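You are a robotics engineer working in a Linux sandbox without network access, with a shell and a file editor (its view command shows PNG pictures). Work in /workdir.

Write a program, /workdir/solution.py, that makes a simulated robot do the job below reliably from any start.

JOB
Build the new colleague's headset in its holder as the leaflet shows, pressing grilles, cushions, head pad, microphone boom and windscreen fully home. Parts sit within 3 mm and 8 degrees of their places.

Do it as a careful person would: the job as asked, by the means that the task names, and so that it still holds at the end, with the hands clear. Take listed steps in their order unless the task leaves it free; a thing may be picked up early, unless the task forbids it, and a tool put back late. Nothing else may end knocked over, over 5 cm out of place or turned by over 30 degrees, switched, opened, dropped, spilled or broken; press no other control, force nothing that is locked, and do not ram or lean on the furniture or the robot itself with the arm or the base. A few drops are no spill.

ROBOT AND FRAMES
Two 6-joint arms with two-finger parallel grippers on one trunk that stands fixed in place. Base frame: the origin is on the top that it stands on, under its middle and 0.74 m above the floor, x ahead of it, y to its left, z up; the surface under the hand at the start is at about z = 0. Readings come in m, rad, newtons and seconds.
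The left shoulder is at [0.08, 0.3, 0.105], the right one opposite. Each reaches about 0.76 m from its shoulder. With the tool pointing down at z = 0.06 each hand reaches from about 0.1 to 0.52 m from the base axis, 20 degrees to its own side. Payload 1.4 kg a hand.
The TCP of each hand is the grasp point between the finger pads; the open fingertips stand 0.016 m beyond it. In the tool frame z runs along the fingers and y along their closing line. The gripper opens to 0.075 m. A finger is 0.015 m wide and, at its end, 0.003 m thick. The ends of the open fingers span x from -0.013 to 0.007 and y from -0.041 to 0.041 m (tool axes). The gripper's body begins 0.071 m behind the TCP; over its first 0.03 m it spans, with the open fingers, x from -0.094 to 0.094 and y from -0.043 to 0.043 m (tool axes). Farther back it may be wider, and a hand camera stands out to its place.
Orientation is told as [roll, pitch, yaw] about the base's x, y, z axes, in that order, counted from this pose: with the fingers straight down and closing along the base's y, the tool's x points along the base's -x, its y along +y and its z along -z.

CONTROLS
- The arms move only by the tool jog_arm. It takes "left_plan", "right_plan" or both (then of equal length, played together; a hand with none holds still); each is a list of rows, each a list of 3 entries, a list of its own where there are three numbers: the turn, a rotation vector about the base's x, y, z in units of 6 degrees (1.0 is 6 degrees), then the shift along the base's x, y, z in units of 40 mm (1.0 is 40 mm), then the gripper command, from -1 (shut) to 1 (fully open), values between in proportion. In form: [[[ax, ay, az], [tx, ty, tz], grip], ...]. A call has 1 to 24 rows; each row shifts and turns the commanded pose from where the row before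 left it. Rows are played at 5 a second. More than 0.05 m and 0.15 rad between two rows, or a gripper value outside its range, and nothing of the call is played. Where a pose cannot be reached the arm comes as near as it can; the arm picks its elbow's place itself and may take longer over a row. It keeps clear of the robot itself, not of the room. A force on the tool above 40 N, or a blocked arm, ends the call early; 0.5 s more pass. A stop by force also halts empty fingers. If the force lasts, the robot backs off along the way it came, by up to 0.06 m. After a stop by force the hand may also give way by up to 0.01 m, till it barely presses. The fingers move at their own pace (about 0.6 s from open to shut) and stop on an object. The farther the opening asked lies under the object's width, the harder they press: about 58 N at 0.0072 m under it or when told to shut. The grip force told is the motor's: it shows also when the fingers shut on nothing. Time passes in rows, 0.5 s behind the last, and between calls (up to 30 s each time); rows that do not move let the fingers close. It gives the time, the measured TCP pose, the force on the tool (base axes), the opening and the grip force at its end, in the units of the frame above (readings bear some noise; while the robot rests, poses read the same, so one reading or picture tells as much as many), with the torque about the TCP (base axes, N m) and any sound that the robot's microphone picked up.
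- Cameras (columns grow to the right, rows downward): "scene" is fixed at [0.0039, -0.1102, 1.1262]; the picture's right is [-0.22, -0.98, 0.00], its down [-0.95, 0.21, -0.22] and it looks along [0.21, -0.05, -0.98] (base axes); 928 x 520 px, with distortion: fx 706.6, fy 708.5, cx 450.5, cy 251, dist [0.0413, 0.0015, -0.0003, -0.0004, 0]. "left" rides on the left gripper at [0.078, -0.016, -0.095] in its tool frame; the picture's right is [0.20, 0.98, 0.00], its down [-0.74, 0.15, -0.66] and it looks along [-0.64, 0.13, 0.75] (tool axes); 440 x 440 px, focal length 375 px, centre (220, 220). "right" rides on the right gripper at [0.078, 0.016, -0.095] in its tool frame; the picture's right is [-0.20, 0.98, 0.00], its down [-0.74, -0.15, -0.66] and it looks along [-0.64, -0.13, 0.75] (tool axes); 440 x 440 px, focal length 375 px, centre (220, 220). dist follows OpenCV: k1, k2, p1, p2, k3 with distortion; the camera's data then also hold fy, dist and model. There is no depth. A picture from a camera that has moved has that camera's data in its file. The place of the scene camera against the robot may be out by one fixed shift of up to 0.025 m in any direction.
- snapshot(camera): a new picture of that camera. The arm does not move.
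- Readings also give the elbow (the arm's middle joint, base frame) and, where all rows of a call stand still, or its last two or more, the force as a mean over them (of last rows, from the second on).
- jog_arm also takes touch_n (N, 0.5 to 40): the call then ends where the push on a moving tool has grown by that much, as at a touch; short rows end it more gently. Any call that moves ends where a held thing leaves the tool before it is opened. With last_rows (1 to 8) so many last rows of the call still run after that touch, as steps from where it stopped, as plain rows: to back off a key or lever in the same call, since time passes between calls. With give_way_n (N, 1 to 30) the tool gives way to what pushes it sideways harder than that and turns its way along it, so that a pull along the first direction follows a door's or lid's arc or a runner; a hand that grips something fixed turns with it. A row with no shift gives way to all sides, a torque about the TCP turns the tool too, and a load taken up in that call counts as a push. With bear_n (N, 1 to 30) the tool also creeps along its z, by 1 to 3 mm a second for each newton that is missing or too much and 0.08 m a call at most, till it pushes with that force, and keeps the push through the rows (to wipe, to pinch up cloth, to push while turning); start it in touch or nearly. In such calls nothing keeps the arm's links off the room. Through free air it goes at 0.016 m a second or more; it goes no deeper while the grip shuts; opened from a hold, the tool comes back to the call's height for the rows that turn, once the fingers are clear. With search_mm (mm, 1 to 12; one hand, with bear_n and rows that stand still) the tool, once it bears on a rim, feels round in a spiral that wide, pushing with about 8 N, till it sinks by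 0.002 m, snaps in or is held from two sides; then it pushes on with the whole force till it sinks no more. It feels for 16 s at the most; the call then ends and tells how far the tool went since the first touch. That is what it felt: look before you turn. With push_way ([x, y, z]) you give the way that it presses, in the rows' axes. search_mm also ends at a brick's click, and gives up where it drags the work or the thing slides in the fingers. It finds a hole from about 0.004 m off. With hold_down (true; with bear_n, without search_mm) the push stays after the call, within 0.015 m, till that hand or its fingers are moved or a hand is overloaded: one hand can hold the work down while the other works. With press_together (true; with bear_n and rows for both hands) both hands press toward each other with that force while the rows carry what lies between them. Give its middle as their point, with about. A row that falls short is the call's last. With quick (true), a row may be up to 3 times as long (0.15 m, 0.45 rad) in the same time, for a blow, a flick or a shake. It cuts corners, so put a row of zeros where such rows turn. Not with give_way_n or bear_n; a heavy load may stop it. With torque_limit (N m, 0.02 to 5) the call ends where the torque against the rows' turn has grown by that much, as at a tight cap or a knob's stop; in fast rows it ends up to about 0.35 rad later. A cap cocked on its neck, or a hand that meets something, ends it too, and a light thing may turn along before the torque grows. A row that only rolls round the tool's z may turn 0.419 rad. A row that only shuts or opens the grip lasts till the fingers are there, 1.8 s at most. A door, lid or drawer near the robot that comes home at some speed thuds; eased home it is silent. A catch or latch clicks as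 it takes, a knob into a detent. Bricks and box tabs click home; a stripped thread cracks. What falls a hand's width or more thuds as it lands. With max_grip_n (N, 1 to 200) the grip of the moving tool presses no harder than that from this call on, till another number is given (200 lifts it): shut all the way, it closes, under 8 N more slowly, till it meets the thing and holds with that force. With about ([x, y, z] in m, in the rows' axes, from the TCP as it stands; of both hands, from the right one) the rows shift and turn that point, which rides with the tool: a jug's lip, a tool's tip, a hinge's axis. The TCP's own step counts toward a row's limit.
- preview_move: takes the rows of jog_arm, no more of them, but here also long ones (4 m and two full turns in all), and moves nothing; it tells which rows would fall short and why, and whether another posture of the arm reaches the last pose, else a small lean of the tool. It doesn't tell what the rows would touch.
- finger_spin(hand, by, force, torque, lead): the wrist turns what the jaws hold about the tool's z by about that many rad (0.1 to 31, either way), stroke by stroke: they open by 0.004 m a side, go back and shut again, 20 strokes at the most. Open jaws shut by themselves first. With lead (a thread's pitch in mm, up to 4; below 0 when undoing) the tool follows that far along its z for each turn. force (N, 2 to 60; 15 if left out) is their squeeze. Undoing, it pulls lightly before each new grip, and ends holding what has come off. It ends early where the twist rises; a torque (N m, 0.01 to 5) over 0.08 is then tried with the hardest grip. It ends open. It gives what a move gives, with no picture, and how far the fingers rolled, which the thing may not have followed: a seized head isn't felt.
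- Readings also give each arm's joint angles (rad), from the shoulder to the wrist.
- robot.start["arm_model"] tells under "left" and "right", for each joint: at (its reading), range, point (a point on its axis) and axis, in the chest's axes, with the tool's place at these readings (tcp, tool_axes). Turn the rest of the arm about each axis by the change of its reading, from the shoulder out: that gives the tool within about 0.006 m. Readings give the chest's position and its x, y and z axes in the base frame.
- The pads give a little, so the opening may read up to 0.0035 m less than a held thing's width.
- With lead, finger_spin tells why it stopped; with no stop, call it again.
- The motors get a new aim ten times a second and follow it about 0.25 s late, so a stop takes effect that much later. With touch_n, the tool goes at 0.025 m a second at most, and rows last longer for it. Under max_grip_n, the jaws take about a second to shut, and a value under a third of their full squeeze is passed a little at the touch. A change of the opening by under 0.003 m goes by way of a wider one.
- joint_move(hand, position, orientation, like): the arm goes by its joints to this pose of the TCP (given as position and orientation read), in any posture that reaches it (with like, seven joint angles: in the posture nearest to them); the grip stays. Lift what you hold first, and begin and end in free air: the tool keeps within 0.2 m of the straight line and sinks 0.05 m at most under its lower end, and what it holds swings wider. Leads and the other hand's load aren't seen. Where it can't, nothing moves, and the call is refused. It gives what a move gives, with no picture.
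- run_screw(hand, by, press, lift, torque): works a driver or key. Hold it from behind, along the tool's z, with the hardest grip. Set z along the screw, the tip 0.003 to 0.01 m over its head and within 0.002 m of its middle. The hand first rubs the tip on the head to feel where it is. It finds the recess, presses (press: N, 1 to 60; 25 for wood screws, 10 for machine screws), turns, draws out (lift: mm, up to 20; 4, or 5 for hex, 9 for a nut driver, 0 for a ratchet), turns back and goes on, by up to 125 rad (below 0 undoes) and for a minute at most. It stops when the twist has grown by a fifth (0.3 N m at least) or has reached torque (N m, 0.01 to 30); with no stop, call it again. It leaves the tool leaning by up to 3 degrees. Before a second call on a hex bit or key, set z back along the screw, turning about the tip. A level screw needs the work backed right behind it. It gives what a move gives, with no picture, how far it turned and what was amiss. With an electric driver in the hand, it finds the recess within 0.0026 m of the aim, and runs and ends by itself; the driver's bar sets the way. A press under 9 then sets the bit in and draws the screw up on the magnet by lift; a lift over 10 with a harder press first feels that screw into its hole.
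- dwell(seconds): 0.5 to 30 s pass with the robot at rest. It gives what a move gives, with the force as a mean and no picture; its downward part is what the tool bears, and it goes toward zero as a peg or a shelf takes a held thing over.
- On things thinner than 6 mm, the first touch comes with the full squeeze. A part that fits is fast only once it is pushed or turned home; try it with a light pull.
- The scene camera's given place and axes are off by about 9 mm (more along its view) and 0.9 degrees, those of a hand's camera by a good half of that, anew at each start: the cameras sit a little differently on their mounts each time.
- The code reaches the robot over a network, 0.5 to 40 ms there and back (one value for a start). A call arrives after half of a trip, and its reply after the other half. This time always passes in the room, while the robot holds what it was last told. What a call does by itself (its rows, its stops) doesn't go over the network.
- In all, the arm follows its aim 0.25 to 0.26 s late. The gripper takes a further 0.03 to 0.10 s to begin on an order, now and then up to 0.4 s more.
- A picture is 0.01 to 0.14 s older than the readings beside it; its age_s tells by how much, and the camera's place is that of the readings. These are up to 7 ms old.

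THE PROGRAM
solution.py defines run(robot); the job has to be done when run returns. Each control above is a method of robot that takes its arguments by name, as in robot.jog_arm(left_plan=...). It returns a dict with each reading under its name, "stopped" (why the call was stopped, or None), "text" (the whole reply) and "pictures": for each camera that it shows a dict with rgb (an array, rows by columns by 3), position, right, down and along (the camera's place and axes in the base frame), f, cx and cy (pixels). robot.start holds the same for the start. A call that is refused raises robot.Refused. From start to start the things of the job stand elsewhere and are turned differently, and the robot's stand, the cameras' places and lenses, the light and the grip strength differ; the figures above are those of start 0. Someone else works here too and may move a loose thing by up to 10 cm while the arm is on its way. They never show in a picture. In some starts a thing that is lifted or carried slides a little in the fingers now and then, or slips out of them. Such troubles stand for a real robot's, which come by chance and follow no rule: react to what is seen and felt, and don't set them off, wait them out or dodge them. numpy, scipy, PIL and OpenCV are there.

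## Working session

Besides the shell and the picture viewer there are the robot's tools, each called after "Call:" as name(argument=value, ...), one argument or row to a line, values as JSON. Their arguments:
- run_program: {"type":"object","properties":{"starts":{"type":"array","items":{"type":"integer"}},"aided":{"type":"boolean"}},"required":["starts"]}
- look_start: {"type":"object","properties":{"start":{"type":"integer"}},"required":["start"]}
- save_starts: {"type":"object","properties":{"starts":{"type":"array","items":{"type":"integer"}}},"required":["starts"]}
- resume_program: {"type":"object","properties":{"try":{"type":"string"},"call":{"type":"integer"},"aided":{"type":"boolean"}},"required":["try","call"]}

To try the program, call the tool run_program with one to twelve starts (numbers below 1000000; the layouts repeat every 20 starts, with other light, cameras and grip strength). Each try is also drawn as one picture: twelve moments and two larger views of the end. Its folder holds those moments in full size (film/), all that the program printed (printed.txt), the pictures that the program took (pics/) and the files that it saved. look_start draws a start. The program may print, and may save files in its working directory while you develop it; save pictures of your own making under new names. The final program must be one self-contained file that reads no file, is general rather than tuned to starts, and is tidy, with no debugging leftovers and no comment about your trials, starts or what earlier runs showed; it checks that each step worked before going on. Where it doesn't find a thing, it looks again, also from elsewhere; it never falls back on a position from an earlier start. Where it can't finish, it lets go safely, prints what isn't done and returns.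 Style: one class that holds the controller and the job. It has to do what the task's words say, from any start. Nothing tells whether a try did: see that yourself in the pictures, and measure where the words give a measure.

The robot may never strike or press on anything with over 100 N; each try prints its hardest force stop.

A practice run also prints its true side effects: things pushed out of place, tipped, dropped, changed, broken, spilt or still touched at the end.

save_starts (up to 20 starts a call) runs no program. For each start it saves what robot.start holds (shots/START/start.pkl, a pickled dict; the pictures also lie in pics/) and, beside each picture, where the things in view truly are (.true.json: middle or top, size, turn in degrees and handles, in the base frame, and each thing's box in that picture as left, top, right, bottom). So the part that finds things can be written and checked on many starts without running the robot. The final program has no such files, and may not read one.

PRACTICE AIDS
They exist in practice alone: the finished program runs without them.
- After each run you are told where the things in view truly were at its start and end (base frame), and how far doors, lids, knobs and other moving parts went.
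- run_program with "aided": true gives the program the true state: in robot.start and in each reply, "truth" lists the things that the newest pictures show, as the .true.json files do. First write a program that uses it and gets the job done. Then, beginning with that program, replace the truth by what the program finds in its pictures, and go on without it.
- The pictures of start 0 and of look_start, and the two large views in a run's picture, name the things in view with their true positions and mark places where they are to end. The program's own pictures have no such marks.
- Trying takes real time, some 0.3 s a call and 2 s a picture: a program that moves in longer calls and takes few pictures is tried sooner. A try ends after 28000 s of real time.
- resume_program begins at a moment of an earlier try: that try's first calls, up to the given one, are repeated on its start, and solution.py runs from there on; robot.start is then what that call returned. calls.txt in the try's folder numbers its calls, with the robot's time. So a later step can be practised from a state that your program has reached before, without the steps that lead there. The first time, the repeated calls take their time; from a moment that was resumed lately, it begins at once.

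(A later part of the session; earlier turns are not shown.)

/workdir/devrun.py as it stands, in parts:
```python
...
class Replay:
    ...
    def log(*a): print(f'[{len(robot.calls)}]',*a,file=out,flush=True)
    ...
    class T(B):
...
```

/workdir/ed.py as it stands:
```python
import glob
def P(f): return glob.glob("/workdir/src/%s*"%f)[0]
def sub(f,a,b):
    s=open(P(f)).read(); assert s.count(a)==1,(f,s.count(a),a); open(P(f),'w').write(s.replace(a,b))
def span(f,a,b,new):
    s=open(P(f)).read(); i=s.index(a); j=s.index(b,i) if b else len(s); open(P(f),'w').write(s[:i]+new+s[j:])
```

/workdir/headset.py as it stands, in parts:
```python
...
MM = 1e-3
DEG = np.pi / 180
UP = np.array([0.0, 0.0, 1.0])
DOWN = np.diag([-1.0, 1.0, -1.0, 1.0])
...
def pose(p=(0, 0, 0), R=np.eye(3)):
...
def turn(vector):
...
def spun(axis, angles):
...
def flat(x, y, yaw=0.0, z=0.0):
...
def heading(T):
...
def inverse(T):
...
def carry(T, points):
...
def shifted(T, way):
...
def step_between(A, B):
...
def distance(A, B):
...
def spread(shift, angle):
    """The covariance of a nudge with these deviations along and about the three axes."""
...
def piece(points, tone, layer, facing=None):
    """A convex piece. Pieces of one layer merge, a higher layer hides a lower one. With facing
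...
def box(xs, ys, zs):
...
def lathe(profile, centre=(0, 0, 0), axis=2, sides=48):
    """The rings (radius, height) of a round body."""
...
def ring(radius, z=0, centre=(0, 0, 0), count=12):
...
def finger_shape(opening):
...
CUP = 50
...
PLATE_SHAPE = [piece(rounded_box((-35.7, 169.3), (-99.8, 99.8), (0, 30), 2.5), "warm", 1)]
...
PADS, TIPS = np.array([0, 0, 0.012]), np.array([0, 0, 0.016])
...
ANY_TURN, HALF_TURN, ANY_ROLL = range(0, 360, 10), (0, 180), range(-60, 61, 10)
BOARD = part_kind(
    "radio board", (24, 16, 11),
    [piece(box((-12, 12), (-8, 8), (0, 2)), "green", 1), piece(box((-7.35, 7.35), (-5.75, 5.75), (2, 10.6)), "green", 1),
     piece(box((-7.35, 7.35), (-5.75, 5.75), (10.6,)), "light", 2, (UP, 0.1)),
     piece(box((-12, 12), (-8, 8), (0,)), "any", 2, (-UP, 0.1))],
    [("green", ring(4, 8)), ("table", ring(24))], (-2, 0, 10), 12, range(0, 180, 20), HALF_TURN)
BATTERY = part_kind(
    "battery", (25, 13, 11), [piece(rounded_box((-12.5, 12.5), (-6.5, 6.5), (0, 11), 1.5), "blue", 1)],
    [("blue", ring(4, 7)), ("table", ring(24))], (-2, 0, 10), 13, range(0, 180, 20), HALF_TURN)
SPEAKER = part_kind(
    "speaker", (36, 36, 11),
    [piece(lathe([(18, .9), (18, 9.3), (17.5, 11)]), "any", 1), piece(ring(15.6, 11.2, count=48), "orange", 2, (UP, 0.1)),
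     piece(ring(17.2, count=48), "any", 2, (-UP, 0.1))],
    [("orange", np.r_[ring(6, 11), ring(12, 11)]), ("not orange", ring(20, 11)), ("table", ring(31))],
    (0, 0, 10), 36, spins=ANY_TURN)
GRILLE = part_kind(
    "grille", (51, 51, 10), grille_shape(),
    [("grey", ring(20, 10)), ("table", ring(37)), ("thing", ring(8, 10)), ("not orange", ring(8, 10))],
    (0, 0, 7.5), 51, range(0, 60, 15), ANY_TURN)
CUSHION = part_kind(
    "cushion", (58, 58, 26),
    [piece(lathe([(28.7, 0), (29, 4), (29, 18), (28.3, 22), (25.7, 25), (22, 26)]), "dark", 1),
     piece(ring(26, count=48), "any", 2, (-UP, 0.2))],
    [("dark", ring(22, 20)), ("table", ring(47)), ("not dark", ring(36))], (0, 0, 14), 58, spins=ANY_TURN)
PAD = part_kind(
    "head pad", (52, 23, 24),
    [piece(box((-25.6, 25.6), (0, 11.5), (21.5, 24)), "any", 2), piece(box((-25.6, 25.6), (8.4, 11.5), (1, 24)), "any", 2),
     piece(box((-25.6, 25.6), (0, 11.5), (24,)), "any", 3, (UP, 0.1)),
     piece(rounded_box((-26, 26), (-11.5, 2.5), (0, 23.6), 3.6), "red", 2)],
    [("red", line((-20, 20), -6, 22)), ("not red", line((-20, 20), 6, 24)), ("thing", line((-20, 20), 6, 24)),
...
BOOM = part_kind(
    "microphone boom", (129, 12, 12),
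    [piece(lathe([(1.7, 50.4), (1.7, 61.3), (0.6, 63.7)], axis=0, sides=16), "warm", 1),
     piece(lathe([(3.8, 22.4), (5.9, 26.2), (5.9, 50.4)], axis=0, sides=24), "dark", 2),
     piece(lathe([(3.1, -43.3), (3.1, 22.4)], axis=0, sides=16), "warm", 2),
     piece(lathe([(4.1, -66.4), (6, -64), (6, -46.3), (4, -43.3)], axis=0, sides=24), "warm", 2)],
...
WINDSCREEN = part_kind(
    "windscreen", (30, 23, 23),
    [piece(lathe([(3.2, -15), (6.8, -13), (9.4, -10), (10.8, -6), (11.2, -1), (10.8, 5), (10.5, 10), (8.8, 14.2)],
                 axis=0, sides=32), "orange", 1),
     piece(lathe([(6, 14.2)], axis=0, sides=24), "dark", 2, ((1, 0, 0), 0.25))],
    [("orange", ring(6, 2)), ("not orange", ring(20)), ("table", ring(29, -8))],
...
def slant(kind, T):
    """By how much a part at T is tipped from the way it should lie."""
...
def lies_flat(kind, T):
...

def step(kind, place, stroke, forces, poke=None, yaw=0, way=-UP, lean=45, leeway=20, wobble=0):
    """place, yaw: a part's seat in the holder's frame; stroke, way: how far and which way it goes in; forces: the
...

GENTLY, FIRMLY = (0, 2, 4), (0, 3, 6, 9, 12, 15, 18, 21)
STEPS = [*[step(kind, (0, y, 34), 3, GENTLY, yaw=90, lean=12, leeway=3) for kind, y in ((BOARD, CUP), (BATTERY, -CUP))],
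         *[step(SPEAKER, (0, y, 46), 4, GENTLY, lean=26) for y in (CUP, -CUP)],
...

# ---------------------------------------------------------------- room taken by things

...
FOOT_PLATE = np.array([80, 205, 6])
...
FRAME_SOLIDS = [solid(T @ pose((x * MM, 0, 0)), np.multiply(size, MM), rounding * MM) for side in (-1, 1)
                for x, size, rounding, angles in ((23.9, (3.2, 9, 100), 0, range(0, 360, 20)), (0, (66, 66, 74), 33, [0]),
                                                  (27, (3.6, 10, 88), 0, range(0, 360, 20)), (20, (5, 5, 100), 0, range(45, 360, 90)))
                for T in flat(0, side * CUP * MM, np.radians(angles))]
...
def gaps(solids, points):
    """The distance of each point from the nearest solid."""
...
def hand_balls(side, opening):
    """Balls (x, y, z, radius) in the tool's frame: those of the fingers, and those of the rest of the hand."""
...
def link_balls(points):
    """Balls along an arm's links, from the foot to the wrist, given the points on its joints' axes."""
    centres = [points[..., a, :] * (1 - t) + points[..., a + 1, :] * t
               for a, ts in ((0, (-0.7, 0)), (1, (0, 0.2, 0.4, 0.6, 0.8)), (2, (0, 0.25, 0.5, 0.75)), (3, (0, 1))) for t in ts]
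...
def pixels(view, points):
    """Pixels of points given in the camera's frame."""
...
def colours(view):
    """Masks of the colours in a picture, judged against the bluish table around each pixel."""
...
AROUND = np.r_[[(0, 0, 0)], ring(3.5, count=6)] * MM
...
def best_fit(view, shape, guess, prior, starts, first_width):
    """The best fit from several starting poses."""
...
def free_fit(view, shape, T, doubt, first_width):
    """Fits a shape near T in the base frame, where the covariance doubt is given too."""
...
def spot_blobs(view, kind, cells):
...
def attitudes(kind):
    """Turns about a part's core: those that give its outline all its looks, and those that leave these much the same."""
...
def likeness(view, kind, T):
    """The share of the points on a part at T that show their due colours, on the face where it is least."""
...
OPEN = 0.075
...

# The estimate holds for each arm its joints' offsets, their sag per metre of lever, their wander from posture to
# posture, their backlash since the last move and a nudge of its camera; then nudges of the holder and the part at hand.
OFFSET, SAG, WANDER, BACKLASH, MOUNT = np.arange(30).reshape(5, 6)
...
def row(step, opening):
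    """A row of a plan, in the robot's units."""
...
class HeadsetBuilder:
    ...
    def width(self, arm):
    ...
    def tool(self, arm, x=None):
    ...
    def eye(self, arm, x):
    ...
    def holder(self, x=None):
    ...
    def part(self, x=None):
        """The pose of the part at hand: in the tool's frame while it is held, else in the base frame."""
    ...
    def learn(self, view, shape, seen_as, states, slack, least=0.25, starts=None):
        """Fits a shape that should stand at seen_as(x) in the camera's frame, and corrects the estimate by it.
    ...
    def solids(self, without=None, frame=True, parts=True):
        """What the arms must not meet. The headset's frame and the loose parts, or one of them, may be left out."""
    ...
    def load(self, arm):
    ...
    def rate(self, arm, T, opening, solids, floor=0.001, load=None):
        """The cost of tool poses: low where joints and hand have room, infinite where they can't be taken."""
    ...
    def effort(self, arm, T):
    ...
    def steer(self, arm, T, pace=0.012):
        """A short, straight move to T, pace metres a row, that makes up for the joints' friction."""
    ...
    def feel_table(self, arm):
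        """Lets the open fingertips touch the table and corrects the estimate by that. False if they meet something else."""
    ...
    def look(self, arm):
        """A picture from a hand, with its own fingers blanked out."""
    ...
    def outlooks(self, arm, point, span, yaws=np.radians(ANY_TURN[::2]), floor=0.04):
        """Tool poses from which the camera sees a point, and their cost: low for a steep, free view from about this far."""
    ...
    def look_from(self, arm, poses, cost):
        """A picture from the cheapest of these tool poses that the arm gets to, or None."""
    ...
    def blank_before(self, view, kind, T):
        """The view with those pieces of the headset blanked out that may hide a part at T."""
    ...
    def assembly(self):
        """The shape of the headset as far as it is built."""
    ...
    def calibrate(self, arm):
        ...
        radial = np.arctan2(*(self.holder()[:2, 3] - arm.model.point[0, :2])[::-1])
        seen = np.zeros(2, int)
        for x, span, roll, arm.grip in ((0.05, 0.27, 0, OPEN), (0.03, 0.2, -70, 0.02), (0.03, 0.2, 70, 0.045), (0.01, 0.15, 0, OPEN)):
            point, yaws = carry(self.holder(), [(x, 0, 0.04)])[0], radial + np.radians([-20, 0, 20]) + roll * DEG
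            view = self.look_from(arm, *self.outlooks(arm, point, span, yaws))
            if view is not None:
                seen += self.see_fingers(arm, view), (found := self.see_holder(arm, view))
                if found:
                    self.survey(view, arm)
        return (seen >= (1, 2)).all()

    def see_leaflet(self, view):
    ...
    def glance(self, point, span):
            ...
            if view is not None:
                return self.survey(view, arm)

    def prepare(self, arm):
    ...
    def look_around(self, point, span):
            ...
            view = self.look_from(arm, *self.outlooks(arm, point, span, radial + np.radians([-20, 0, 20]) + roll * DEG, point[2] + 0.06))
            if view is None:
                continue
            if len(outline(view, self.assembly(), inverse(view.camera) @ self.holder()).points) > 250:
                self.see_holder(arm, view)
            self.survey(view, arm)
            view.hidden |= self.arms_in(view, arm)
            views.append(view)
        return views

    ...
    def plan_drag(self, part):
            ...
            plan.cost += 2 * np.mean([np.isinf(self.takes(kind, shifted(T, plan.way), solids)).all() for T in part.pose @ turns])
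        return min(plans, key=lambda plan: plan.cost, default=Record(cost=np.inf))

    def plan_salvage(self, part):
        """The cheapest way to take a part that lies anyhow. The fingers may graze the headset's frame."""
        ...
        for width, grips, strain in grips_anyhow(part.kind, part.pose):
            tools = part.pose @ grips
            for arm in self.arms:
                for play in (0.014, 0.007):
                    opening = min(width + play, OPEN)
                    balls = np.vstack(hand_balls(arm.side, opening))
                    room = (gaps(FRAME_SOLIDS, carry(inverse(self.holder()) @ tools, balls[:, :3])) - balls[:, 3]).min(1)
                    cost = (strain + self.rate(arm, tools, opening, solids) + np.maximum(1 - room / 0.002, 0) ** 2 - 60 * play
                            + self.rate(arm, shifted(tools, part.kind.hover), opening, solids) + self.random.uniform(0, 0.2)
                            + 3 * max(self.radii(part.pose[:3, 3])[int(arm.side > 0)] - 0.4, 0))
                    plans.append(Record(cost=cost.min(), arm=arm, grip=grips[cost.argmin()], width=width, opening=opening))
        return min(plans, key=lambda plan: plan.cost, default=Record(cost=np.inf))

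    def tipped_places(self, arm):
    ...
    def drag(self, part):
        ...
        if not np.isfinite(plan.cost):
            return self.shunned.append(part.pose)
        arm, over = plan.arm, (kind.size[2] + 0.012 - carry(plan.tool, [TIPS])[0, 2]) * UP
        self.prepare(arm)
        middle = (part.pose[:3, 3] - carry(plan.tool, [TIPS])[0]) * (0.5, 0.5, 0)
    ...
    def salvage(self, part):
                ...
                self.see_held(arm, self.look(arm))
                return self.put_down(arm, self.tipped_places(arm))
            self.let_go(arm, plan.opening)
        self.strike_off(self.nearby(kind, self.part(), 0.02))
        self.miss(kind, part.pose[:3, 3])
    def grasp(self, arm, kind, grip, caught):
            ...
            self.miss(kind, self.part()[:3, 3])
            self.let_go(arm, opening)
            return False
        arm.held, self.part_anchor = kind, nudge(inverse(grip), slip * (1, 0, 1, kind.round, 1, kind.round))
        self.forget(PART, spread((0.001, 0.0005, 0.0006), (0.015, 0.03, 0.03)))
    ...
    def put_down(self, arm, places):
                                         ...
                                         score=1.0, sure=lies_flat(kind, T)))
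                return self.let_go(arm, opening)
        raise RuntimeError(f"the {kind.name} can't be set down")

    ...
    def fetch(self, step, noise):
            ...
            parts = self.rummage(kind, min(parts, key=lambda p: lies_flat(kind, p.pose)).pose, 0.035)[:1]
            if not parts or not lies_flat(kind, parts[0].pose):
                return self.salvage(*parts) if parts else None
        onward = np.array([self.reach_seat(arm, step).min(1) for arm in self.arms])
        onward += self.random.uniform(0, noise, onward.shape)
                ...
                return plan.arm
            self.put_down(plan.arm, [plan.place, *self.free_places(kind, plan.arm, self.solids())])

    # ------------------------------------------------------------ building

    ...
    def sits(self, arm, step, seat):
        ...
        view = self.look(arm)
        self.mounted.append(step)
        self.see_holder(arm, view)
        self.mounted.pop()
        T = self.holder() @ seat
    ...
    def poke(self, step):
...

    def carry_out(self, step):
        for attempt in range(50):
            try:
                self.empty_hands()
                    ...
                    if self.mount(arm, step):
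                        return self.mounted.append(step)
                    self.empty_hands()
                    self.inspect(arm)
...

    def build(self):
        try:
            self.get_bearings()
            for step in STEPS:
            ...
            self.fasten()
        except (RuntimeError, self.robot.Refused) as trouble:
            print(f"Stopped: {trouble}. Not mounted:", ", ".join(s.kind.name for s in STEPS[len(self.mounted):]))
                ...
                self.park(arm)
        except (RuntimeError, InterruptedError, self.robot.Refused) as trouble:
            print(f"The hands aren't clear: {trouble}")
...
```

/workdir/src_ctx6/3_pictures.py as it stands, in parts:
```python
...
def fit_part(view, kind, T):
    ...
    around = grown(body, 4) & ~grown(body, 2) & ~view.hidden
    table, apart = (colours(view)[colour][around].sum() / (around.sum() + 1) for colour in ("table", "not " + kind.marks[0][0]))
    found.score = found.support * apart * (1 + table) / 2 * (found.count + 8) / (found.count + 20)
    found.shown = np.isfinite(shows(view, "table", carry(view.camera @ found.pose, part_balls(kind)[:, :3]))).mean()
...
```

```bash
cd /workdir; python3 - <<'E'
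from ed import *
import re
s=open(P('2')).read()
s=s.replace('def step(kind, place','def build_step(kind, place')
i=s.index('STEPS = ['); j=s.index('# ---------------------------------------------------------------- room')
s=s[:i]+re.sub(r'\bstep\(','build_step(',s[i:j])+s[j:]
open(P('2'),'w').write(s)
sub('5','''        seen = np.zeros(2, int)
        for x, span, roll, arm.grip in ((0.05, 0.27, 0, OPEN), (0.03, 0.2, -70, 0.02), (0.03, 0.2, 70, 0.045), (0.01, 0.15, 0, OPEN)):
''','''        fingers_seen = holder_seen = 0
        for x, span, roll, arm.grip in CALIBRATION_VIEWS:
''')
sub('5','''            if view is not None:
                seen += self.see_fingers(arm, view), (found := self.see_holder(arm, view))
                if found:
                    self.survey(view, arm)
        return (seen >= (1, 2)).all()
''','''            if view is None:
                continue
            fingers_seen += self.see_fingers(arm, view)
            if self.see_holder(arm, view):
                holder_seen += 1
                self.survey(view, arm)
        return fingers_seen >= 1 and holder_seen >= 2
''')
sub('4','''
# The estimate holds''','''
# Where along the holder a hand looks to calibrate itself, from how far, how far rolled (degrees) and how wide open.
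CALIBRATION_VIEWS = ((0.05, 0.27, 0, OPEN), (0.03, 0.2, -70, 0.02), (0.03, 0.2, 70, 0.045), (0.01, 0.15, 0, OPEN))

# The estimate holds''')
s=open(P('6')).read()
s=s.replace('''            return self.shunned.append(part.pose)
''','''            self.shunned.append(part.pose)
            return
''')
open(P('6'),'w').write(s)
sub('6','''                return self.survey(view, arm)
''','''                self.survey(view, arm)
                return
''')
sub('6','''                return self.put_down(arm, self.tipped_places(arm))
''','''                self.put_down(arm, self.tipped_places(arm))
                return
''')
sub('6','''                return self.let_go(arm, opening)
''','''                self.let_go(arm, opening)
                return
''')
sub('6','''            if not parts or not lies_flat(kind, parts[0].pose):
                return self.salvage(*parts) if parts else None
''','''            if not parts:
                return None
            if not lies_flat(kind, parts[0].pose):
                self.salvage(parts[0])
                return None
''')
sub('6','''[plan.place, *self.free_places(kind, plan.arm, self.solids())])
''','''[plan.place, *self.free_places(kind, plan.arm, self.solids())])
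        return None
''')
sub('7','''                        return self.mounted.append(step)
''','''                        self.mounted.append(step)
                        return
''')
sub('7','''    def carry_out(self, step):
''','''    def carry_out(self, step):
        """Gets a step's part into its seat, in as many goes as that takes."""
''')
sub('7','''    def build(self):
''','''    def build(self):
        """Does the job. Whatever stops it, what the hands hold is set down and the arms are drawn back."""
''')
sub('7','except (RuntimeError, self.robot.Refused) as trouble:','except Exception as trouble:')
sub('7','except (RuntimeError, InterruptedError, self.robot.Refused) as trouble:','except Exception as trouble:')
E
sh mk.sh; awk 'length>125{print FILENAME":"FNR": "length}' src/*.py | wc -l; awk 'length>130{print FILENAME":"FNR": "$0}' src/*.py | cut -c5-
```

```text
40
2_shapes.py:225:         yield kind.width if kind.round or kind.lying else kind.size @ abs(way), (inverse(T) @ tools).reshape(-1, 4, 4), cost.ravel()
2_shapes.py:262:                                                   (27, (3.6, 10, 88), 0, range(0, 360, 20)), (20, (5, 5, 100), 0, range(45, 360, 90)))
3_pictures.py:302:             uv = np.clip(pixels(view, seen[:, None] + np.float32(edge.points[some] @ R.T)) + 1.5, 0, len(view.rgb) + 1).astype(int)
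3_pictures.py:333:     score = sum(f.count * (f.support * (0.2 + 0.8 * likeness(view, kind, view.camera @ f.pose)) - 0.22) for f, view in zip(fits, views))
4_control.py:122:             if other.support > max(found.support + 0.03 + 7 / (other.count + 8), least + 0.05) and other.count > 0.6 * found.count:
4_control.py:278:         rows = np.r_[0, np.cumsum(np.max([np.linalg.norm(steps[:, :3], axis=1) / 0.028, np.linalg.norm(steps[:, 3:], axis=1) / 0.09,
5_seeing.py:120:         seen = self.learn(ends, finger_shape(self.width(arm)), lambda x: inverse(self.eye(arm, x)), arm.first + MOUNT, 0, 0.35, tips)
5_seeing.py:159:         self.odds = np.where(seen, 0.1 * self.odds if arm else np.minimum(self.odds, np.where(table == 1, 0.1, np.inf)), self.odds)
6_handling.py:68:             view = self.look_from(arm, *self.outlooks(arm, point, span, radial + np.radians([-20, 0, 20]) + roll * DEG, point[2] + 0.06))
6_handling.py:95:             if gaps(solids, (part.pose @ kind.core)[:3, 3]) > 0 and all(distance(part.pose, p.pose) > kind.size[0] for p in found):
6_handling.py:125:         return (self.rate(arm, tools, opening, solids, 0.002) + self.rate(arm, shifted(tools, back), opening, solids) + 0.5 * cramped
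6_handling.py:231:                 + 15 * np.maximum(0.1 - gaps(solids, parts[..., :3, 3]), 0) + (slant(kind, parts) > 0.4) * onward[..., 1 * (tilts > 0)])
```

```bash
cd /workdir; awk 'length>120{print substr(FILENAME,5,1)":"FNR": "$0}' src/*.py | sed 's/:  */: /' ; which black ruff autopep8 yapf pyflakes 2>/dev/null
```

```text
2:94: return [piece(lathe([(25.6, 0), (25.5, 8.5), (23.7, 10)]), "any", 1), piece(ring(19.5, count=48), "any", 2, (-UP, 0.2))] + [
2:131: caught=np.array([width - 5, width + 1.5]) * MM, wide=min(width + 22, 75) * MM, ajar=(1.12 * width + 1.1) * MM,
2:142: [piece(box((-12, 12), (-8, 8), (0, 2)), "green", 1), piece(box((-7.35, 7.35), (-5.75, 5.75), (2, 10.6)), "green", 1),
2:151: [piece(lathe([(18, .9), (18, 9.3), (17.5, 11)]), "any", 1), piece(ring(15.6, 11.2, count=48), "orange", 2, (UP, 0.1)),
2:166: [piece(box((-25.6, 25.6), (0, 11.5), (21.5, 24)), "any", 2), piece(box((-25.6, 25.6), (8.4, 11.5), (1, 24)), "any", 2),
2:170: ("table", np.r_[line((-24, 24), (-30, 30), 0), box((-42, 42), (-8, 8), (0,))])], (0, 0, 13), 23, ANY_TURN, sides=HALF_TURN)
2:189: # What tells a part however it lies: its tint, and the colours at points on it with the way that these face (None: every way).
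2:194: SPEAKER.tint, SPEAKER.faces = "thing", [("thing", ring(12, 5), None), ("orange", ring(10, 11), UP), ("not orange", ring(10), -UP)]
2:196: ("thing", ring(18, 5), None), ("not orange", ring(8, 5), None), ("not dark", ring(21, 10), UP), ("not dark", ring(22), -UP)]
2:225: yield kind.width if kind.round or kind.lying else kind.size @ abs(way), (inverse(T) @ tools).reshape(-1, 4, 4), cost.ravel()
2:240: STEPS = [*[build_step(kind, (0, y, 34), 3, GENTLY, yaw=90, lean=12, leeway=3) for kind, y in ((BOARD, CUP), (BATTERY, -CUP))],
2:246: build_step(WINDSCREEN, (-159, CUP, 37), 20, (0, 3, 5, *[7] * 5, *[10] * 6), (-19, 0, -4, 2), way=(1, 0, 0), wobble=4.5)]
2:261: for x, size, rounding, angles in ((23.9, (3.2, 9, 100), 0, range(0, 360, 20)), (0, (66, 66, 74), 33, [0]),
2:262: (27, (3.6, 10, 88), 0, range(0, 360, 20)), (20, (5, 5, 100), 0, range(45, 360, 90)))
2:285: rows = ((4.5, -4.5, 2, 14.5, 1.5), (4.5, -10, 3, 9, 2), (4, -15, 4, 3, 2.4), (3.5, -20, 4, -4, 2.8), (3, -25, 5, -11, 3.4),
2:297: for a, ts in ((0, (-0.7, 0)), (1, (0, 0.2, 0.4, 0.6, 0.8)), (2, (0, 0.25, 0.5, 0.75)), (3, (0, 1))) for t in ts]
3:45: near, far = ([cv2.GaussianBlur(v, (0, 0), blur) for v in (small * weight[..., None], weight)] for blur in (4, 15))
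3:50: "orange": (warm > 0.65) & (green > -0.12 - 0.1 * warm), "red": (warm > 0.5) & (green < -0.12 - 0.1 * warm),
3:236: table, apart = (colours(view)[c][around].sum() / (around.sum() + 1) for c in ("table", "not " + kind.marks[0][0]))
3:257: """By the direction of its normal (in eight steps) and by pixel: whether an edge runs near, other than known ones."""
3:262: maps = [cv2.blur(cv2.dilate(worth * np.maximum(np.cos(np.angle(slope) - k * np.pi / 4), 0) ** 3, np.ones((6, 6))), (3, 3))
3:277: """Turns about a part's core: those that give its outline all its looks, and those that leave these much the same."""
3:279: axes = np.vstack([spun(2, np.linspace(0, np.pi * (2 if rise else 1), 1 + int((360 if rise else 180) * np.cos(rise) / pitch),
3:280: endpoint=False)) @ spun(1, -rise) for rise in np.radians(np.arange(0, 91, pitch))])
3:302: uv = np.clip(pixels(view, seen[:, None] + np.float32(edge.points[some] @ R.T)) + 1.5, 0, len(view.rgb) + 1).astype(int)
3:325: """Fits a part near T to several views at once. Its score counts how much more of its outline agrees than chance gives."""
3:333: score = sum(f.count * (f.support * (0.2 + 0.8 * likeness(view, kind, view.camera @ f.pose)) - 0.22) for f, view in zip(fits, views))
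4:121: other = best_fit(view, shape, wide.pose, wide.doubt, shifted(wide.pose, AROUND) if starts is None else starts, 7)
4:122: if other.support > max(found.support + 0.03 + 7 / (other.count + 8), least + 0.05) and other.count > 0.6 * found.count:
4:167: apart = np.linalg.norm(centres[:, len(fingers):, None] - others, axis=-1) - radii[len(fingers):, None] - other_radii
4:233: reply = self.robot.preview_move(**{arm.name + "_plan": [row(s, arm.grip) for s in step_between(tools[:-1], tools[1:])]})
4:278: rows = np.r_[0, np.cumsum(np.max([np.linalg.norm(steps[:, :3], axis=1) / 0.028, np.linalg.norm(steps[:, 3:], axis=1) / 0.09,
4:362: """Lets the open fingertips touch the table and corrects the estimate by that. False if they meet something else."""
5:28: """Tool poses from which the camera sees a point, and their cost: low for a steep, free view from about this far."""
5:38: return T, (self.rate(arm, T, OPEN, solids, floor, self.load(arm)) + 3 * (1 + cameras[:, 2, :3] @ ray) + 3 * covered
5:65: plates = [piece(box(*np.outer(FOOT_PLATE, (-0.5, 0.5))) + a.model.point[0] * (1, 1, 0) / MM, None, 1) for a in self.arms]
5:67: masks.update({"table": masks["table"] | plates, "not dark": masks["not dark"] | plates, "dark": masks["dark"] & ~plates})
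5:96: found = free_fit(view, PLATE_SHAPE + self.assembly(), T, spread((0.02, 0.02, 0.015), (0.04, 0.04, 0.1)), width)
5:120: seen = self.learn(ends, finger_shape(self.width(arm)), lambda x: inverse(self.eye(arm, x)), arm.first + MOUNT, 0, 0.35, tips)
5:159: self.odds = np.where(seen, 0.1 * self.odds if arm else np.minimum(self.odds, np.where(table == 1, 0.1, np.inf)), self.odds)
5:171: found += [Record(kind=kind, pose=T, score=0.3 * np.exp(-distance(T, self.dropped[kind.name]) / 0.15), sure=False)
6:68: view = self.look_from(arm, *self.outlooks(arm, point, span, radial + np.radians([-20, 0, 20]) + roll * DEG, point[2] + 0.06))
6:79: """The separate poses, within reach of a point, at which these views show a part that lies anyhow; the best first."""
6:95: if gaps(solids, (part.pose @ kind.core)[:3, 3]) > 0 and all(distance(part.pose, p.pose) > kind.size[0] for p in found):
6:100: """Looks from several sides for parts that lie anyhow around T, and lists them anew. What seemed to lie flat there
6:122: """By grip and spin: the cost of having the fingers at a part that stands at T, a step back from it, and drawn out."""
6:125: return (self.rate(arm, tools, opening, solids, 0.002) + self.rate(arm, shifted(tools, back), opening, solids) + 0.5 * cramped
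6:132: radius, blind = np.linalg.norm(arm.model.point[0] - (H @ step.seat)[:3, 3]), grips[:, :3, 0] @ step.kind.nose < 0
6:133: return (self.reach(arm, step.kind, H @ step.seat, step.kind.ajar, self.solids(frame=False), back, grips, step.lean)
6:165: return flat(*cells[order, :2].T[..., None], np.radians([0] if kind.round else ANY_TURN[::3]), kind.rest).reshape(-1, 4, 4)
6:195: total = start.flat[best] + sum(self.rate(arm, shifted(hands, k * ways[end]), 0, solids) for k in (0.5, 1)) / 3
6:200: plan.cost += 2 * np.mean([np.isinf(self.takes(kind, shifted(T, plan.way), solids)).all() for T in part.pose @ turns])
6:212: room = (gaps(FRAME_SOLIDS, carry(inverse(self.holder()) @ tools, balls[:, :3])) - balls[:, 3]).min(1)
6:213: cost = (strain + self.rate(arm, tools, opening, solids) + np.maximum(1 - room / 0.002, 0) ** 2 - 60 * play
6:214: + self.rate(arm, shifted(tools, part.kind.hover), opening, solids) + self.random.uniform(0, 0.2)
6:216: plans.append(Record(cost=cost.min(), arm=arm, grip=grips[cost.argmin()], width=width, opening=opening))
6:225: parts = shifted(parts, -(parts @ kind.middle)[..., :3, 3] * (1, 1, 0) - carry(parts, kind.hull)[..., 2:].min(-2) * UP)
6:230: cost = (self.rate(arm, shifted(parts @ inverse(self.part()), 0.002 * UP), opening, solids, 0.002) + 3 * slant(kind, parts)
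6:231: + 15 * np.maximum(0.1 - gaps(solids, parts[..., :3, 3]), 0) + (slant(kind, parts) > 0.4) * onward[..., 1 * (tilts > 0)])
6:238: view, least = self.blank_before(self.look(arm), kind, self.part()), 0.3 if lies_flat(kind, self.part()) else 0.22
6:265: """Looks whether a part still lies where it was seen, if only half in view. If so, that is now the part at hand."""
6:306: spin = kind.spins[self.reach(arm, kind, part.pose, kind.wide, self.solids(part), kind.hover, grip[None]).argmin()]
6:307: if not (self.hover(arm, shifted(part.pose @ spin @ grip, kind.hover), kind.wide) and self.still_there(arm, part)):
6:316: """Takes a part that lies askew or on the holder, and sets it down on the table as upright as the hand can turn it."""
6:343: there = there and (not lies_flat(kind, self.part()) or self.feel_table(arm)) and self.steer(arm, self.part() @ grip)
6:375: cost = self.reach(arm, kind, shifted(T, 0.005 * UP), opening, self.solids(), grips=inverse(self.part())[None])[0]
6:382: self.loose.append(Record(kind=kind, pose=flat(*(self.tool(arm) @ self.part())[:2, 3], heading(T), kind.rest),
6:394: """Draws a hand up from where its part left it, and looks for that: below, and in the headset if that is near."""
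7:44: aim = self.aim_at(step, seat @ pose(nose, turn(rock)) @ pose(-nose), max(short - 0.008, min(short, 0) - 0.002))
7:61: """Draws the hand a little out of the headset. If the headset comes along, the hand returns and this is False."""
7:77: free = short > step.stroke or step.kind.lying and aside > 0.005 or self.back_off(arm, -self.holder()[:3, :3] @ step.way)
7:103: if np.linalg.norm(carry(kind.spins @ inverse(self.part()), [PADS]) - kind.pinch, axis=2).min() > step.leeway:
7:122: """Looks whether the part that was let go lies in line with its seat. As it lies, it becomes the part at hand."""
7:129: found = max((free_fit(view, step.kind.shape, start, doubt, 4) for start in shifted(T, AROUND)), key=lambda f: f.support)
7:139: hands = (spun(2, heading(H) + np.radians([[90], [-90]])) @ spun(1, leans) @ DOWN @ pose(-TIPS)).reshape(-1, 4, 4)
7:163: print("One of these parts wasn't heard to snap in:", ", ".join(s.kind.name for s in self.mounted if s.snaps))
```

```bash
cd /workdir; cp headset.py /tmp/before.py; python3 - <<'E'
from ed import *
def line(f,start,new,count=1):
    L=open(P(f)).read().split('\n'); k=[i for i,l in enumerate(L) if l.strip().startswith(start)]
    assert len(k)==1,(f,start,len(k))
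    pad=L[k[0]][:len(L[k[0]])-len(L[k[0]].lstrip())]
    L[k[0]:k[0]+count]=[pad+l if l else l for l in new.split('\n')]; open(P(f),'w').write('\n'.join(L))
line('2','return [piece(lathe([(25.6, 0)','''return [piece(lathe([(25.6, 0), (25.5, 8.5), (23.7, 10)]), "any", 1),
        piece(ring(19.5, count=48), "any", 2, (-UP, 0.2)),
        *[piece(ring(1.24, 10, hole, 10), "dark", 2, (UP, 0.2)) for hole in holes]]''',2)
line('2','caught=np.array([width - 5','''caught=np.array([width - 5, width + 1.5]) * MM, wide=min(width + 22, 75) * MM,
ajar=(1.12 * width + 1.1) * MM, pinch=np.array(pinch) * MM, hull=np.vstack([p.points for p in shape]),''',2)
line('2','[piece(box((-12, 12), (-8, 8), (0, 2))','''[piece(box((-12, 12), (-8, 8), (0, 2)), "green", 1),
 piece(box((-7.35, 7.35), (-5.75, 5.75), (2, 10.6)), "green", 1),''')
line('2','[piece(lathe([(18, .9)','''[piece(lathe([(18, .9), (18, 9.3), (17.5, 11)]), "any", 1),
 piece(ring(15.6, 11.2, count=48), "orange", 2, (UP, 0.1)),''')
line('2','[piece(box((-25.6, 25.6), (0, 11.5), (21.5','''[piece(box((-25.6, 25.6), (0, 11.5), (21.5, 24)), "any", 2),
 piece(box((-25.6, 25.6), (8.4, 11.5), (1, 24)), "any", 2),''')
sub('2','''(-8, 8), (0,))])], (0, 0, 13), 23,''','''(-8, 8), (0,))])],
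    (0, 0, 13), 23,''')
line('2','# What tells a part however','''# What tells a part however it lies: its tint, and the colours at points on it with the way that these face
# (None: every way).''')
line('2','SPEAKER.tint','''SPEAKER.tint, SPEAKER.faces = "thing", [
    ("thing", ring(12, 5), None), ("orange", ring(10, 11), UP), ("not orange", ring(10), -UP)]''')
line('2','("thing", ring(18, 5), None)','''("thing", ring(18, 5), None), ("not orange", ring(8, 5), None),
("not dark", ring(21, 10), UP), ("not dark", ring(22), -UP)]''')
line('2','yield kind.width if','''width = kind.width if kind.round or kind.lying else kind.size @ abs(way)
yield width, (inverse(T) @ tools).reshape(-1, 4, 4), cost.ravel()''')
span('2','GENTLY, FIRMLY =','\n\n# ---------------------------------------------------------------- room','''GENTLY, FIRMLY, PATIENTLY = (0, 2, 4), (0, 3, 6, 9, 12, 15, 18, 21), (0, 3, 5, *[7] * 5, *[10] * 6)
STEPS = [build_step(BOARD, (0, CUP, 34), 3, GENTLY, yaw=90, lean=12, leeway=3),
         build_step(BATTERY, (0, -CUP, 34), 3, GENTLY, yaw=90, lean=12, leeway=3),
         *[build_step(SPEAKER, (0, y, 46), 4, GENTLY, lean=26) for y in (CUP, -CUP)],
         *[build_step(GRILLE, (0, y, 50), 7, FIRMLY, (0, 0, 10, 6)) for y in (CUP, -CUP)],
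         *[build_step(CUSHION, (0, y, 44.3), 16, FIRMLY, (0, 0, 26, 42)) for y in (CUP, -CUP)],
         build_step(PAD, (147.2, 0, 32), 19.5, FIRMLY, (0, 5, 24, 4), yaw=-90),
         build_step(BOOM, (-97.2, CUP, 37), 13.5, FIRMLY, (-71, 0, -4, 2), way=(1, 0, 0), lean=62),
         build_step(WINDSCREEN, (-159, CUP, 37), 20, PATIENTLY, (-19, 0, -4, 2), way=(1, 0, 0), wobble=4.5)]
''')
line('2','for x, size, rounding, angles in','''for x, size, rounding, angles in ((23.9, (3.2, 9, 100), 0, range(0, 360, 20)),
                                  (0, (66, 66, 74), 33, [0]),
                                  (27, (3.6, 10, 88), 0, range(0, 360, 20)),
                                  (20, (5, 5, 100), 0, range(45, 360, 90)))''',2)
line('2','rows = ((4.5, -4.5','''rows = ((4.5, -4.5, 2, 14.5, 1.5), (4.5, -10, 3, 9, 2), (4, -15, 4, 3, 2.4), (3.5, -20, 4, -4, 2.8),
        (3, -25, 5, -11, 3.4), (2, -31, 4, -18, 4.6), (2, -36, 5, -26, 6), (1, -45, 4, -35, 8),
        (0, -56, 4, -45, 10))''',2)
line('2','centres = [points[..., a, :]','''shares = ((-0.7, 0), (0, 0.2, 0.4, 0.6, 0.8), (0, 0.25, 0.5, 0.75), (0, 1))
centres = [points[..., a, :] * (1 - t) + points[..., a + 1, :] * t for a, ts in enumerate(shares) for t in ts]''',2)
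line('3','near, far = ([cv2','''near, far = ([cv2.GaussianBlur(v, (0, 0), blur) for v in (small * weight[..., None], weight)]
             for blur in (4, 15))''')
line('3','"orange": (warm > 0.65)','''"orange": (warm > 0.65) & (green > -0.12 - 0.1 * warm),
"red": (warm > 0.5) & (green < -0.12 - 0.1 * warm),''')
line('3','table, apart = (colours','''table, apart = (colours(view)[colour][around].sum() / (around.sum() + 1)
                for colour in ("table", "not " + kind.marks[0][0]))''')
line('3','"""By the direction of its normal','''"""By the direction of its normal (in eight steps) and by pixel: whether an edge other than the known runs near."""''')
line('3','maps = [cv2.blur','''maps = [worth * np.maximum(np.cos(np.angle(slope) - k * np.pi / 4), 0) ** 3 for k in range(8)]
maps = [cv2.blur(cv2.dilate(edges, np.ones((6, 6))), (3, 3)) for edges in maps]''',2)
line('3','"""Turns about a part\'s core','''"""Turns about a part's core: those that give its outline all its looks, and those that hardly change these."""''')
line('3','axes = np.vstack([spun(2, np.linspace','''axes = []
for rise in np.radians(np.arange(0, 91, pitch)):
    span = 360 if rise else 180
    yaws = np.linspace(0, span * DEG, 1 + int(span * np.cos(rise) / pitch), endpoint=False)
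    axes.append(spun(2, yaws) @ spun(1, -rise))
axes = np.vstack(axes)''',2)
line('3','uv = np.clip(pixels(view, seen[:, None]','''uv = pixels(view, seen[:, None] + np.float32(edge.points[some] @ R.T))
uv = np.clip(uv + 1.5, 0, len(view.rgb) + 1).astype(int)''')
line('3','"""Fits a part near T to several','''"""Fits a part near T to several views at once. Its score counts how much of its outline agrees beyond chance."""''')
line('3','score = sum(f.count','''score = sum(f.count * (f.support * (0.2 + 0.8 * likeness(view, kind, view.camera @ f.pose)) - 0.22)
            for f, view in zip(fits, views))''')
line('4','other = best_fit(view, shape, wide.pose','''starts = shifted(wide.pose, AROUND) if starts is None else starts
other = best_fit(view, shape, wide.pose, wide.doubt, starts, 7)
needed = max(found.support + 0.03 + 7 / (other.count + 8), least + 0.05)
if other.support > needed and other.count > 0.6 * found.count:''',2)
line('4','apart = np.linalg.norm(centres[:, len','''apart = np.linalg.norm(centres[:, len(fingers):, None] - others, axis=-1)
apart -= radii[len(fingers):, None] + other_radii''')
line('4','reply = self.robot.preview_move','''rows = [row(s, arm.grip) for s in step_between(tools[:-1], tools[1:])]
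reply = self.robot.preview_move(**{arm.name + "_plan": rows})''')
line('4','rows = np.r_[0, np.cumsum','''needs = [np.linalg.norm(steps[:, :3], axis=1) / 0.028, np.linalg.norm(steps[:, 3:], axis=1) / 0.09,
         abs(np.diff(q, axis=0)).max(1) / 0.1]
rows = np.r_[0, np.cumsum(np.max(needs, 0))] / speed''',2)
line('4','"""Lets the open fingertips touch','''"""Lets the open fingertips touch the table and corrects the estimate. False if they meet something else."""''')
line('5','"""Tool poses from which the camera','''"""Tool poses from which the camera sees a point, and their cost: low for a steep, free view from span away."""''')
line('5','return T, (self.rate(arm, T, OPEN','''cost = self.rate(arm, T, OPEN, solids, floor, self.load(arm)) + 3 * (1 + cameras[:, 2, :3] @ ray) + 3 * covered
cost += 2 * abs(np.log(distance(cameras, pose(point)) / span)) + 0.1 * self.effort(arm, T)
return T, cost + self.random.uniform(0, 0.2, len(T))''',3)
line('5','plates = [piece(box(*np.outer','''plates = [piece(box(*np.outer(FOOT_PLATE, (-0.5, 0.5))) + a.model.point[0] * (1, 1, 0) / MM, None, 1)
          for a in self.arms]''')
line('5','masks.update({"table"','''masks.update({"table": masks["table"] | plates, "not dark": masks["not dark"] | plates,
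              "dark": masks["dark"] & ~plates})''')
line('5','found = free_fit(view, PLATE_SHAPE','''doubt = spread((0.02, 0.02, 0.015), (0.04, 0.04, 0.1))
found = free_fit(view, PLATE_SHAPE + self.assembly(), T, doubt, width)''')
line('5','seen = self.learn(ends','''seen = self.learn(ends, finger_shape(self.width(arm)), lambda x: inverse(self.eye(arm, x)),
                  arm.first + MOUNT, 0, 0.35, tips)''')
line('5','self.odds = np.where(seen','''lower = 0.1 * self.odds if arm else np.where(table == 1, np.minimum(self.odds, 0.1), self.odds)
self.odds = np.where(seen, lower, self.odds)''')
line('5','found += [Record(kind=kind, pose=T, score=0.3','''for T, _ in spot_blobs(view, kind, cells):
    score = 0.3 * np.exp(-distance(T, self.dropped[kind.name]) / 0.15)
    found.append(Record(kind=kind, pose=T, score=score, sure=False))''',2)
line('6','view = self.look_from(arm, *self.outlooks(arm, point, span, radial','''yaws = radial + np.radians([-20, 0, 20]) + roll * DEG
view = self.look_from(arm, *self.outlooks(arm, point, span, yaws, point[2] + 0.06))''')
line('6','"""The separate poses, within reach','''"""The separate poses within reach of a point at which these views show a part lying anyhow; the best first."""''')
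line('6','if gaps(solids, (part.pose @ kind.core)','''separate = all(distance(part.pose, other.pose) > kind.size[0] for other in found)
if separate and gaps(solids, (part.pose @ kind.core)[:3, 3]) > 0:''')
line('6','"""Looks from several sides for parts','''"""Looks from several sides for parts that lie anyhow around T, and lists them anew. What seemed to lie flat
there stays listed if these views tell nothing better."""''',2)
line('6','"""By grip and spin: the cost of having','''"""By grip and spin: the cost of having the fingers at a part that stands at T, a step back, and drawn out."""''')
line('6','return (self.rate(arm, tools, opening, solids, 0.002)','''cost = self.rate(arm, tools, opening, solids, 0.002) + self.rate(arm, shifted(tools, back), opening, solids)
cost += 0.5 * cramped + 0.05 * self.effort(arm, tools)
return cost + np.where(upright > np.cos(lean), 4 - 4 * upright, np.inf)''',2)
line('6','radius, blind = np.linalg','''radius = np.linalg.norm(arm.model.point[0] - (H @ step.seat)[:3, 3])
blind = grips[:, :3, 0] @ step.kind.nose < 0
solids = self.solids(frame=False)
cost = self.reach(arm, step.kind, H @ step.seat, step.kind.ajar, solids, back, grips, step.lean)
return cost + 2 * radius + 10 * max(radius - 0.5, 0) + 2 * blind[:, None]''',3)
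line('6','return flat(*cells[order, :2]','''yaws = np.radians([0] if kind.round else ANY_TURN[::3])
return flat(*cells[order, :2].T[..., None], yaws, kind.rest).reshape(-1, 4, 4)''')
line('6','total = start.flat[best]','''onward = sum(self.rate(arm, shifted(hands, k * ways[end]), 0, solids) for k in (0.5, 1)) / 3
total = start.flat[best] + onward''')
line('6','plan.cost += 2 * np.mean','''ends = shifted(part.pose @ turns, plan.way)
plan.cost += 2 * np.mean([np.isinf(self.takes(kind, T, solids)).all() for T in ends])''')
span('6','''            tools = part.pose @ grips
            for arm in self.arms:
                for play''','''        return min(plans, key=lambda plan: plan.cost, default=Record(cost=np.inf))

    def tipped_places''','''            tools = part.pose @ grips
            for arm, radius in zip(self.arms, self.radii(part.pose[:3, 3])):
                for play in (0.014, 0.007):
                    opening = min(width + play, OPEN)
                    balls = np.vstack(hand_balls(arm.side, opening))
                    room = gaps(FRAME_SOLIDS, carry(inverse(self.holder()) @ tools, balls[:, :3])) - balls[:, 3]
                    cost = (strain + np.maximum(1 - room.min(1) / 0.002, 0) ** 2 - 60 * play + 3 * max(radius - 0.4, 0)
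                            + self.rate(arm, tools, opening, solids) + self.random.uniform(0, 0.2)
                            + self.rate(arm, shifted(tools, part.kind.hover), opening, solids))
                    grip = grips[cost.argmin()]
                    plans.append(Record(cost=cost.min(), arm=arm, grip=grip, width=width, opening=opening))
''')
line('6','parts = shifted(parts, -(parts @ kind.middle)','''lowest = carry(parts, kind.hull)[..., 2:].min(-2)
parts = shifted(parts, -(parts @ kind.middle)[..., :3, 3] * (1, 1, 0) - lowest * UP)''')
line('6','cost = (self.rate(arm, shifted(parts @ inverse','''cost = self.rate(arm, shifted(parts @ inverse(self.part()), 0.002 * UP), opening, solids, 0.002)
cost += 3 * slant(kind, parts) + 15 * np.maximum(0.1 - gaps(solids, parts[..., :3, 3]), 0)
cost += (slant(kind, parts) > 0.4) * onward[..., 1 * (tilts > 0)]''',2)
line('6','view, least = self.blank_before','''view = self.blank_before(self.look(arm), kind, self.part())
least = 0.3 if lies_flat(kind, self.part()) else 0.22''')
line('6','"""Looks whether a part still lies','''"""Looks whether a part still lies where it was seen, if only half in view. If so, it is the part at hand."""''')
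line('6','spin = kind.spins[self.reach(arm','''cost = self.reach(arm, kind, part.pose, kind.wide, self.solids(part), kind.hover, grip[None])
above = shifted(part.pose @ kind.spins[cost.argmin()] @ grip, kind.hover)
if not (self.hover(arm, above, kind.wide) and self.still_there(arm, part)):''',2)
line('6','"""Takes a part that lies askew','''"""Takes a part that lies askew or on the holder, and sets it on the table as upright as the hand can."""''')
line('6','there = there and (not lies_flat','''if there and lies_flat(kind, self.part()):
    there = self.feel_table(arm)
there = there and self.steer(arm, self.part() @ grip)''')
line('6','cost = self.reach(arm, kind, shifted(T, 0.005','''grips = inverse(self.part())[None]
cost = self.reach(arm, kind, shifted(T, 0.005 * UP), opening, self.solids(), grips=grips)[0]''')
line('6','self.loose.append(Record(kind=kind, pose=flat(*(self.tool(arm) @ self.part())','''place = flat(*(self.tool(arm) @ self.part())[:2, 3], heading(T), kind.rest)
self.loose.append(Record(kind=kind, pose=place, score=1.0, sure=lies_flat(kind, T)))''',2)
line('6','"""Draws a hand up from where','''"""Draws a hand up from where its part left it, and looks for the part below and in the headset, if near."""''')
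line('7','aim = self.aim_at(step, seat @ pose(nose','''rocked = seat @ pose(nose, turn(rock)) @ pose(-nose)
aim = self.aim_at(step, rocked, max(short - 0.008, min(short, 0) - 0.002))''')
line('7','"""Draws the hand a little out','''"""Draws the hand a little out of the headset. If the headset comes along, the hand returns: False."""''')
line('7','free = short > step.stroke or','''outside = short > step.stroke or step.kind.lying and aside > 0.005
free = outside or self.back_off(arm, -self.holder()[:3, :3] @ step.way)''')
line('7','if np.linalg.norm(carry(kind.spins @ inverse','''slid = np.linalg.norm(carry(kind.spins @ inverse(self.part()), [PADS]) - kind.pinch, axis=2).min()
if slid > step.leeway:''')
line('7','"""Looks whether the part that was let go','''"""Looks whether the part that was let go lies in line with its seat. As it lies, it is the part at hand."""''')
line('7','found = max((free_fit(view, step.kind.shape','''fits = [free_fit(view, step.kind.shape, start, doubt, 4) for start in shifted(T, AROUND)]
found = max(fits, key=lambda f: f.support)''')
line('7','hands = (spun(2, heading(H)','''hands = spun(2, heading(H) + np.radians([[90], [-90]])) @ spun(1, leans) @ DOWN @ pose(-TIPS)
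tools = shifted(hands.reshape(-1, 4, 4), carry(H @ step.seat, [step.poke[:3]])[0])''',2)
line('7','print("One of these parts','''names = ", ".join(s.kind.name for s in self.mounted if s.snaps)
print("One of these parts was pressed home but not heard to snap in:", names)''')
E
sh mk.sh; awk 'length>120{print substr(FILENAME,5,1)":"FNR": "length}' src/*.py; wc -l headset.py; python3 - <<'E'
import sys; sys.path.insert(0,'/tmp')
import before as A, headset as B, numpy as np
def same(a,b):
    if isinstance(a,A.Record): return vars(a).keys()==vars(b).keys() and all(same(v,vars(b)[k]) for k,v in vars(a).items())
    if isinstance(a,(list,tuple)): return len(a)==len(b) and all(map(same,a,b))
    if isinstance(a,np.ndarray): return np.allclose(a,b)
    return a==b
print([n for n in dir(A) if n.isupper() and not same(getattr(A,n),getattr(B,n))])
print([same(A.attitudes(a),B.attitudes(b)) for a,b in zip(A.KINDS,B.KINDS)], same(A.hand_balls(1,.03),B.hand_balls(1,.03)), same(A.link_balls(np.arange(18.).reshape(6,3)**2),B.link_balls(np.arange(18.).reshape(6,3)**2)))
E
python3 reloc.py | grep pad; cp shim.py solution.py
```

```text
2047 headset.py
[]
[True, True, True, True, True, True, True, True] True True
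head pad t9 | 43 [119.   8.  42.] slant 90
head pad t14 | 53 [119.   8.  43.] slant 90
head pad t6 | 58 [-101.  176.   11.] slant 88
```

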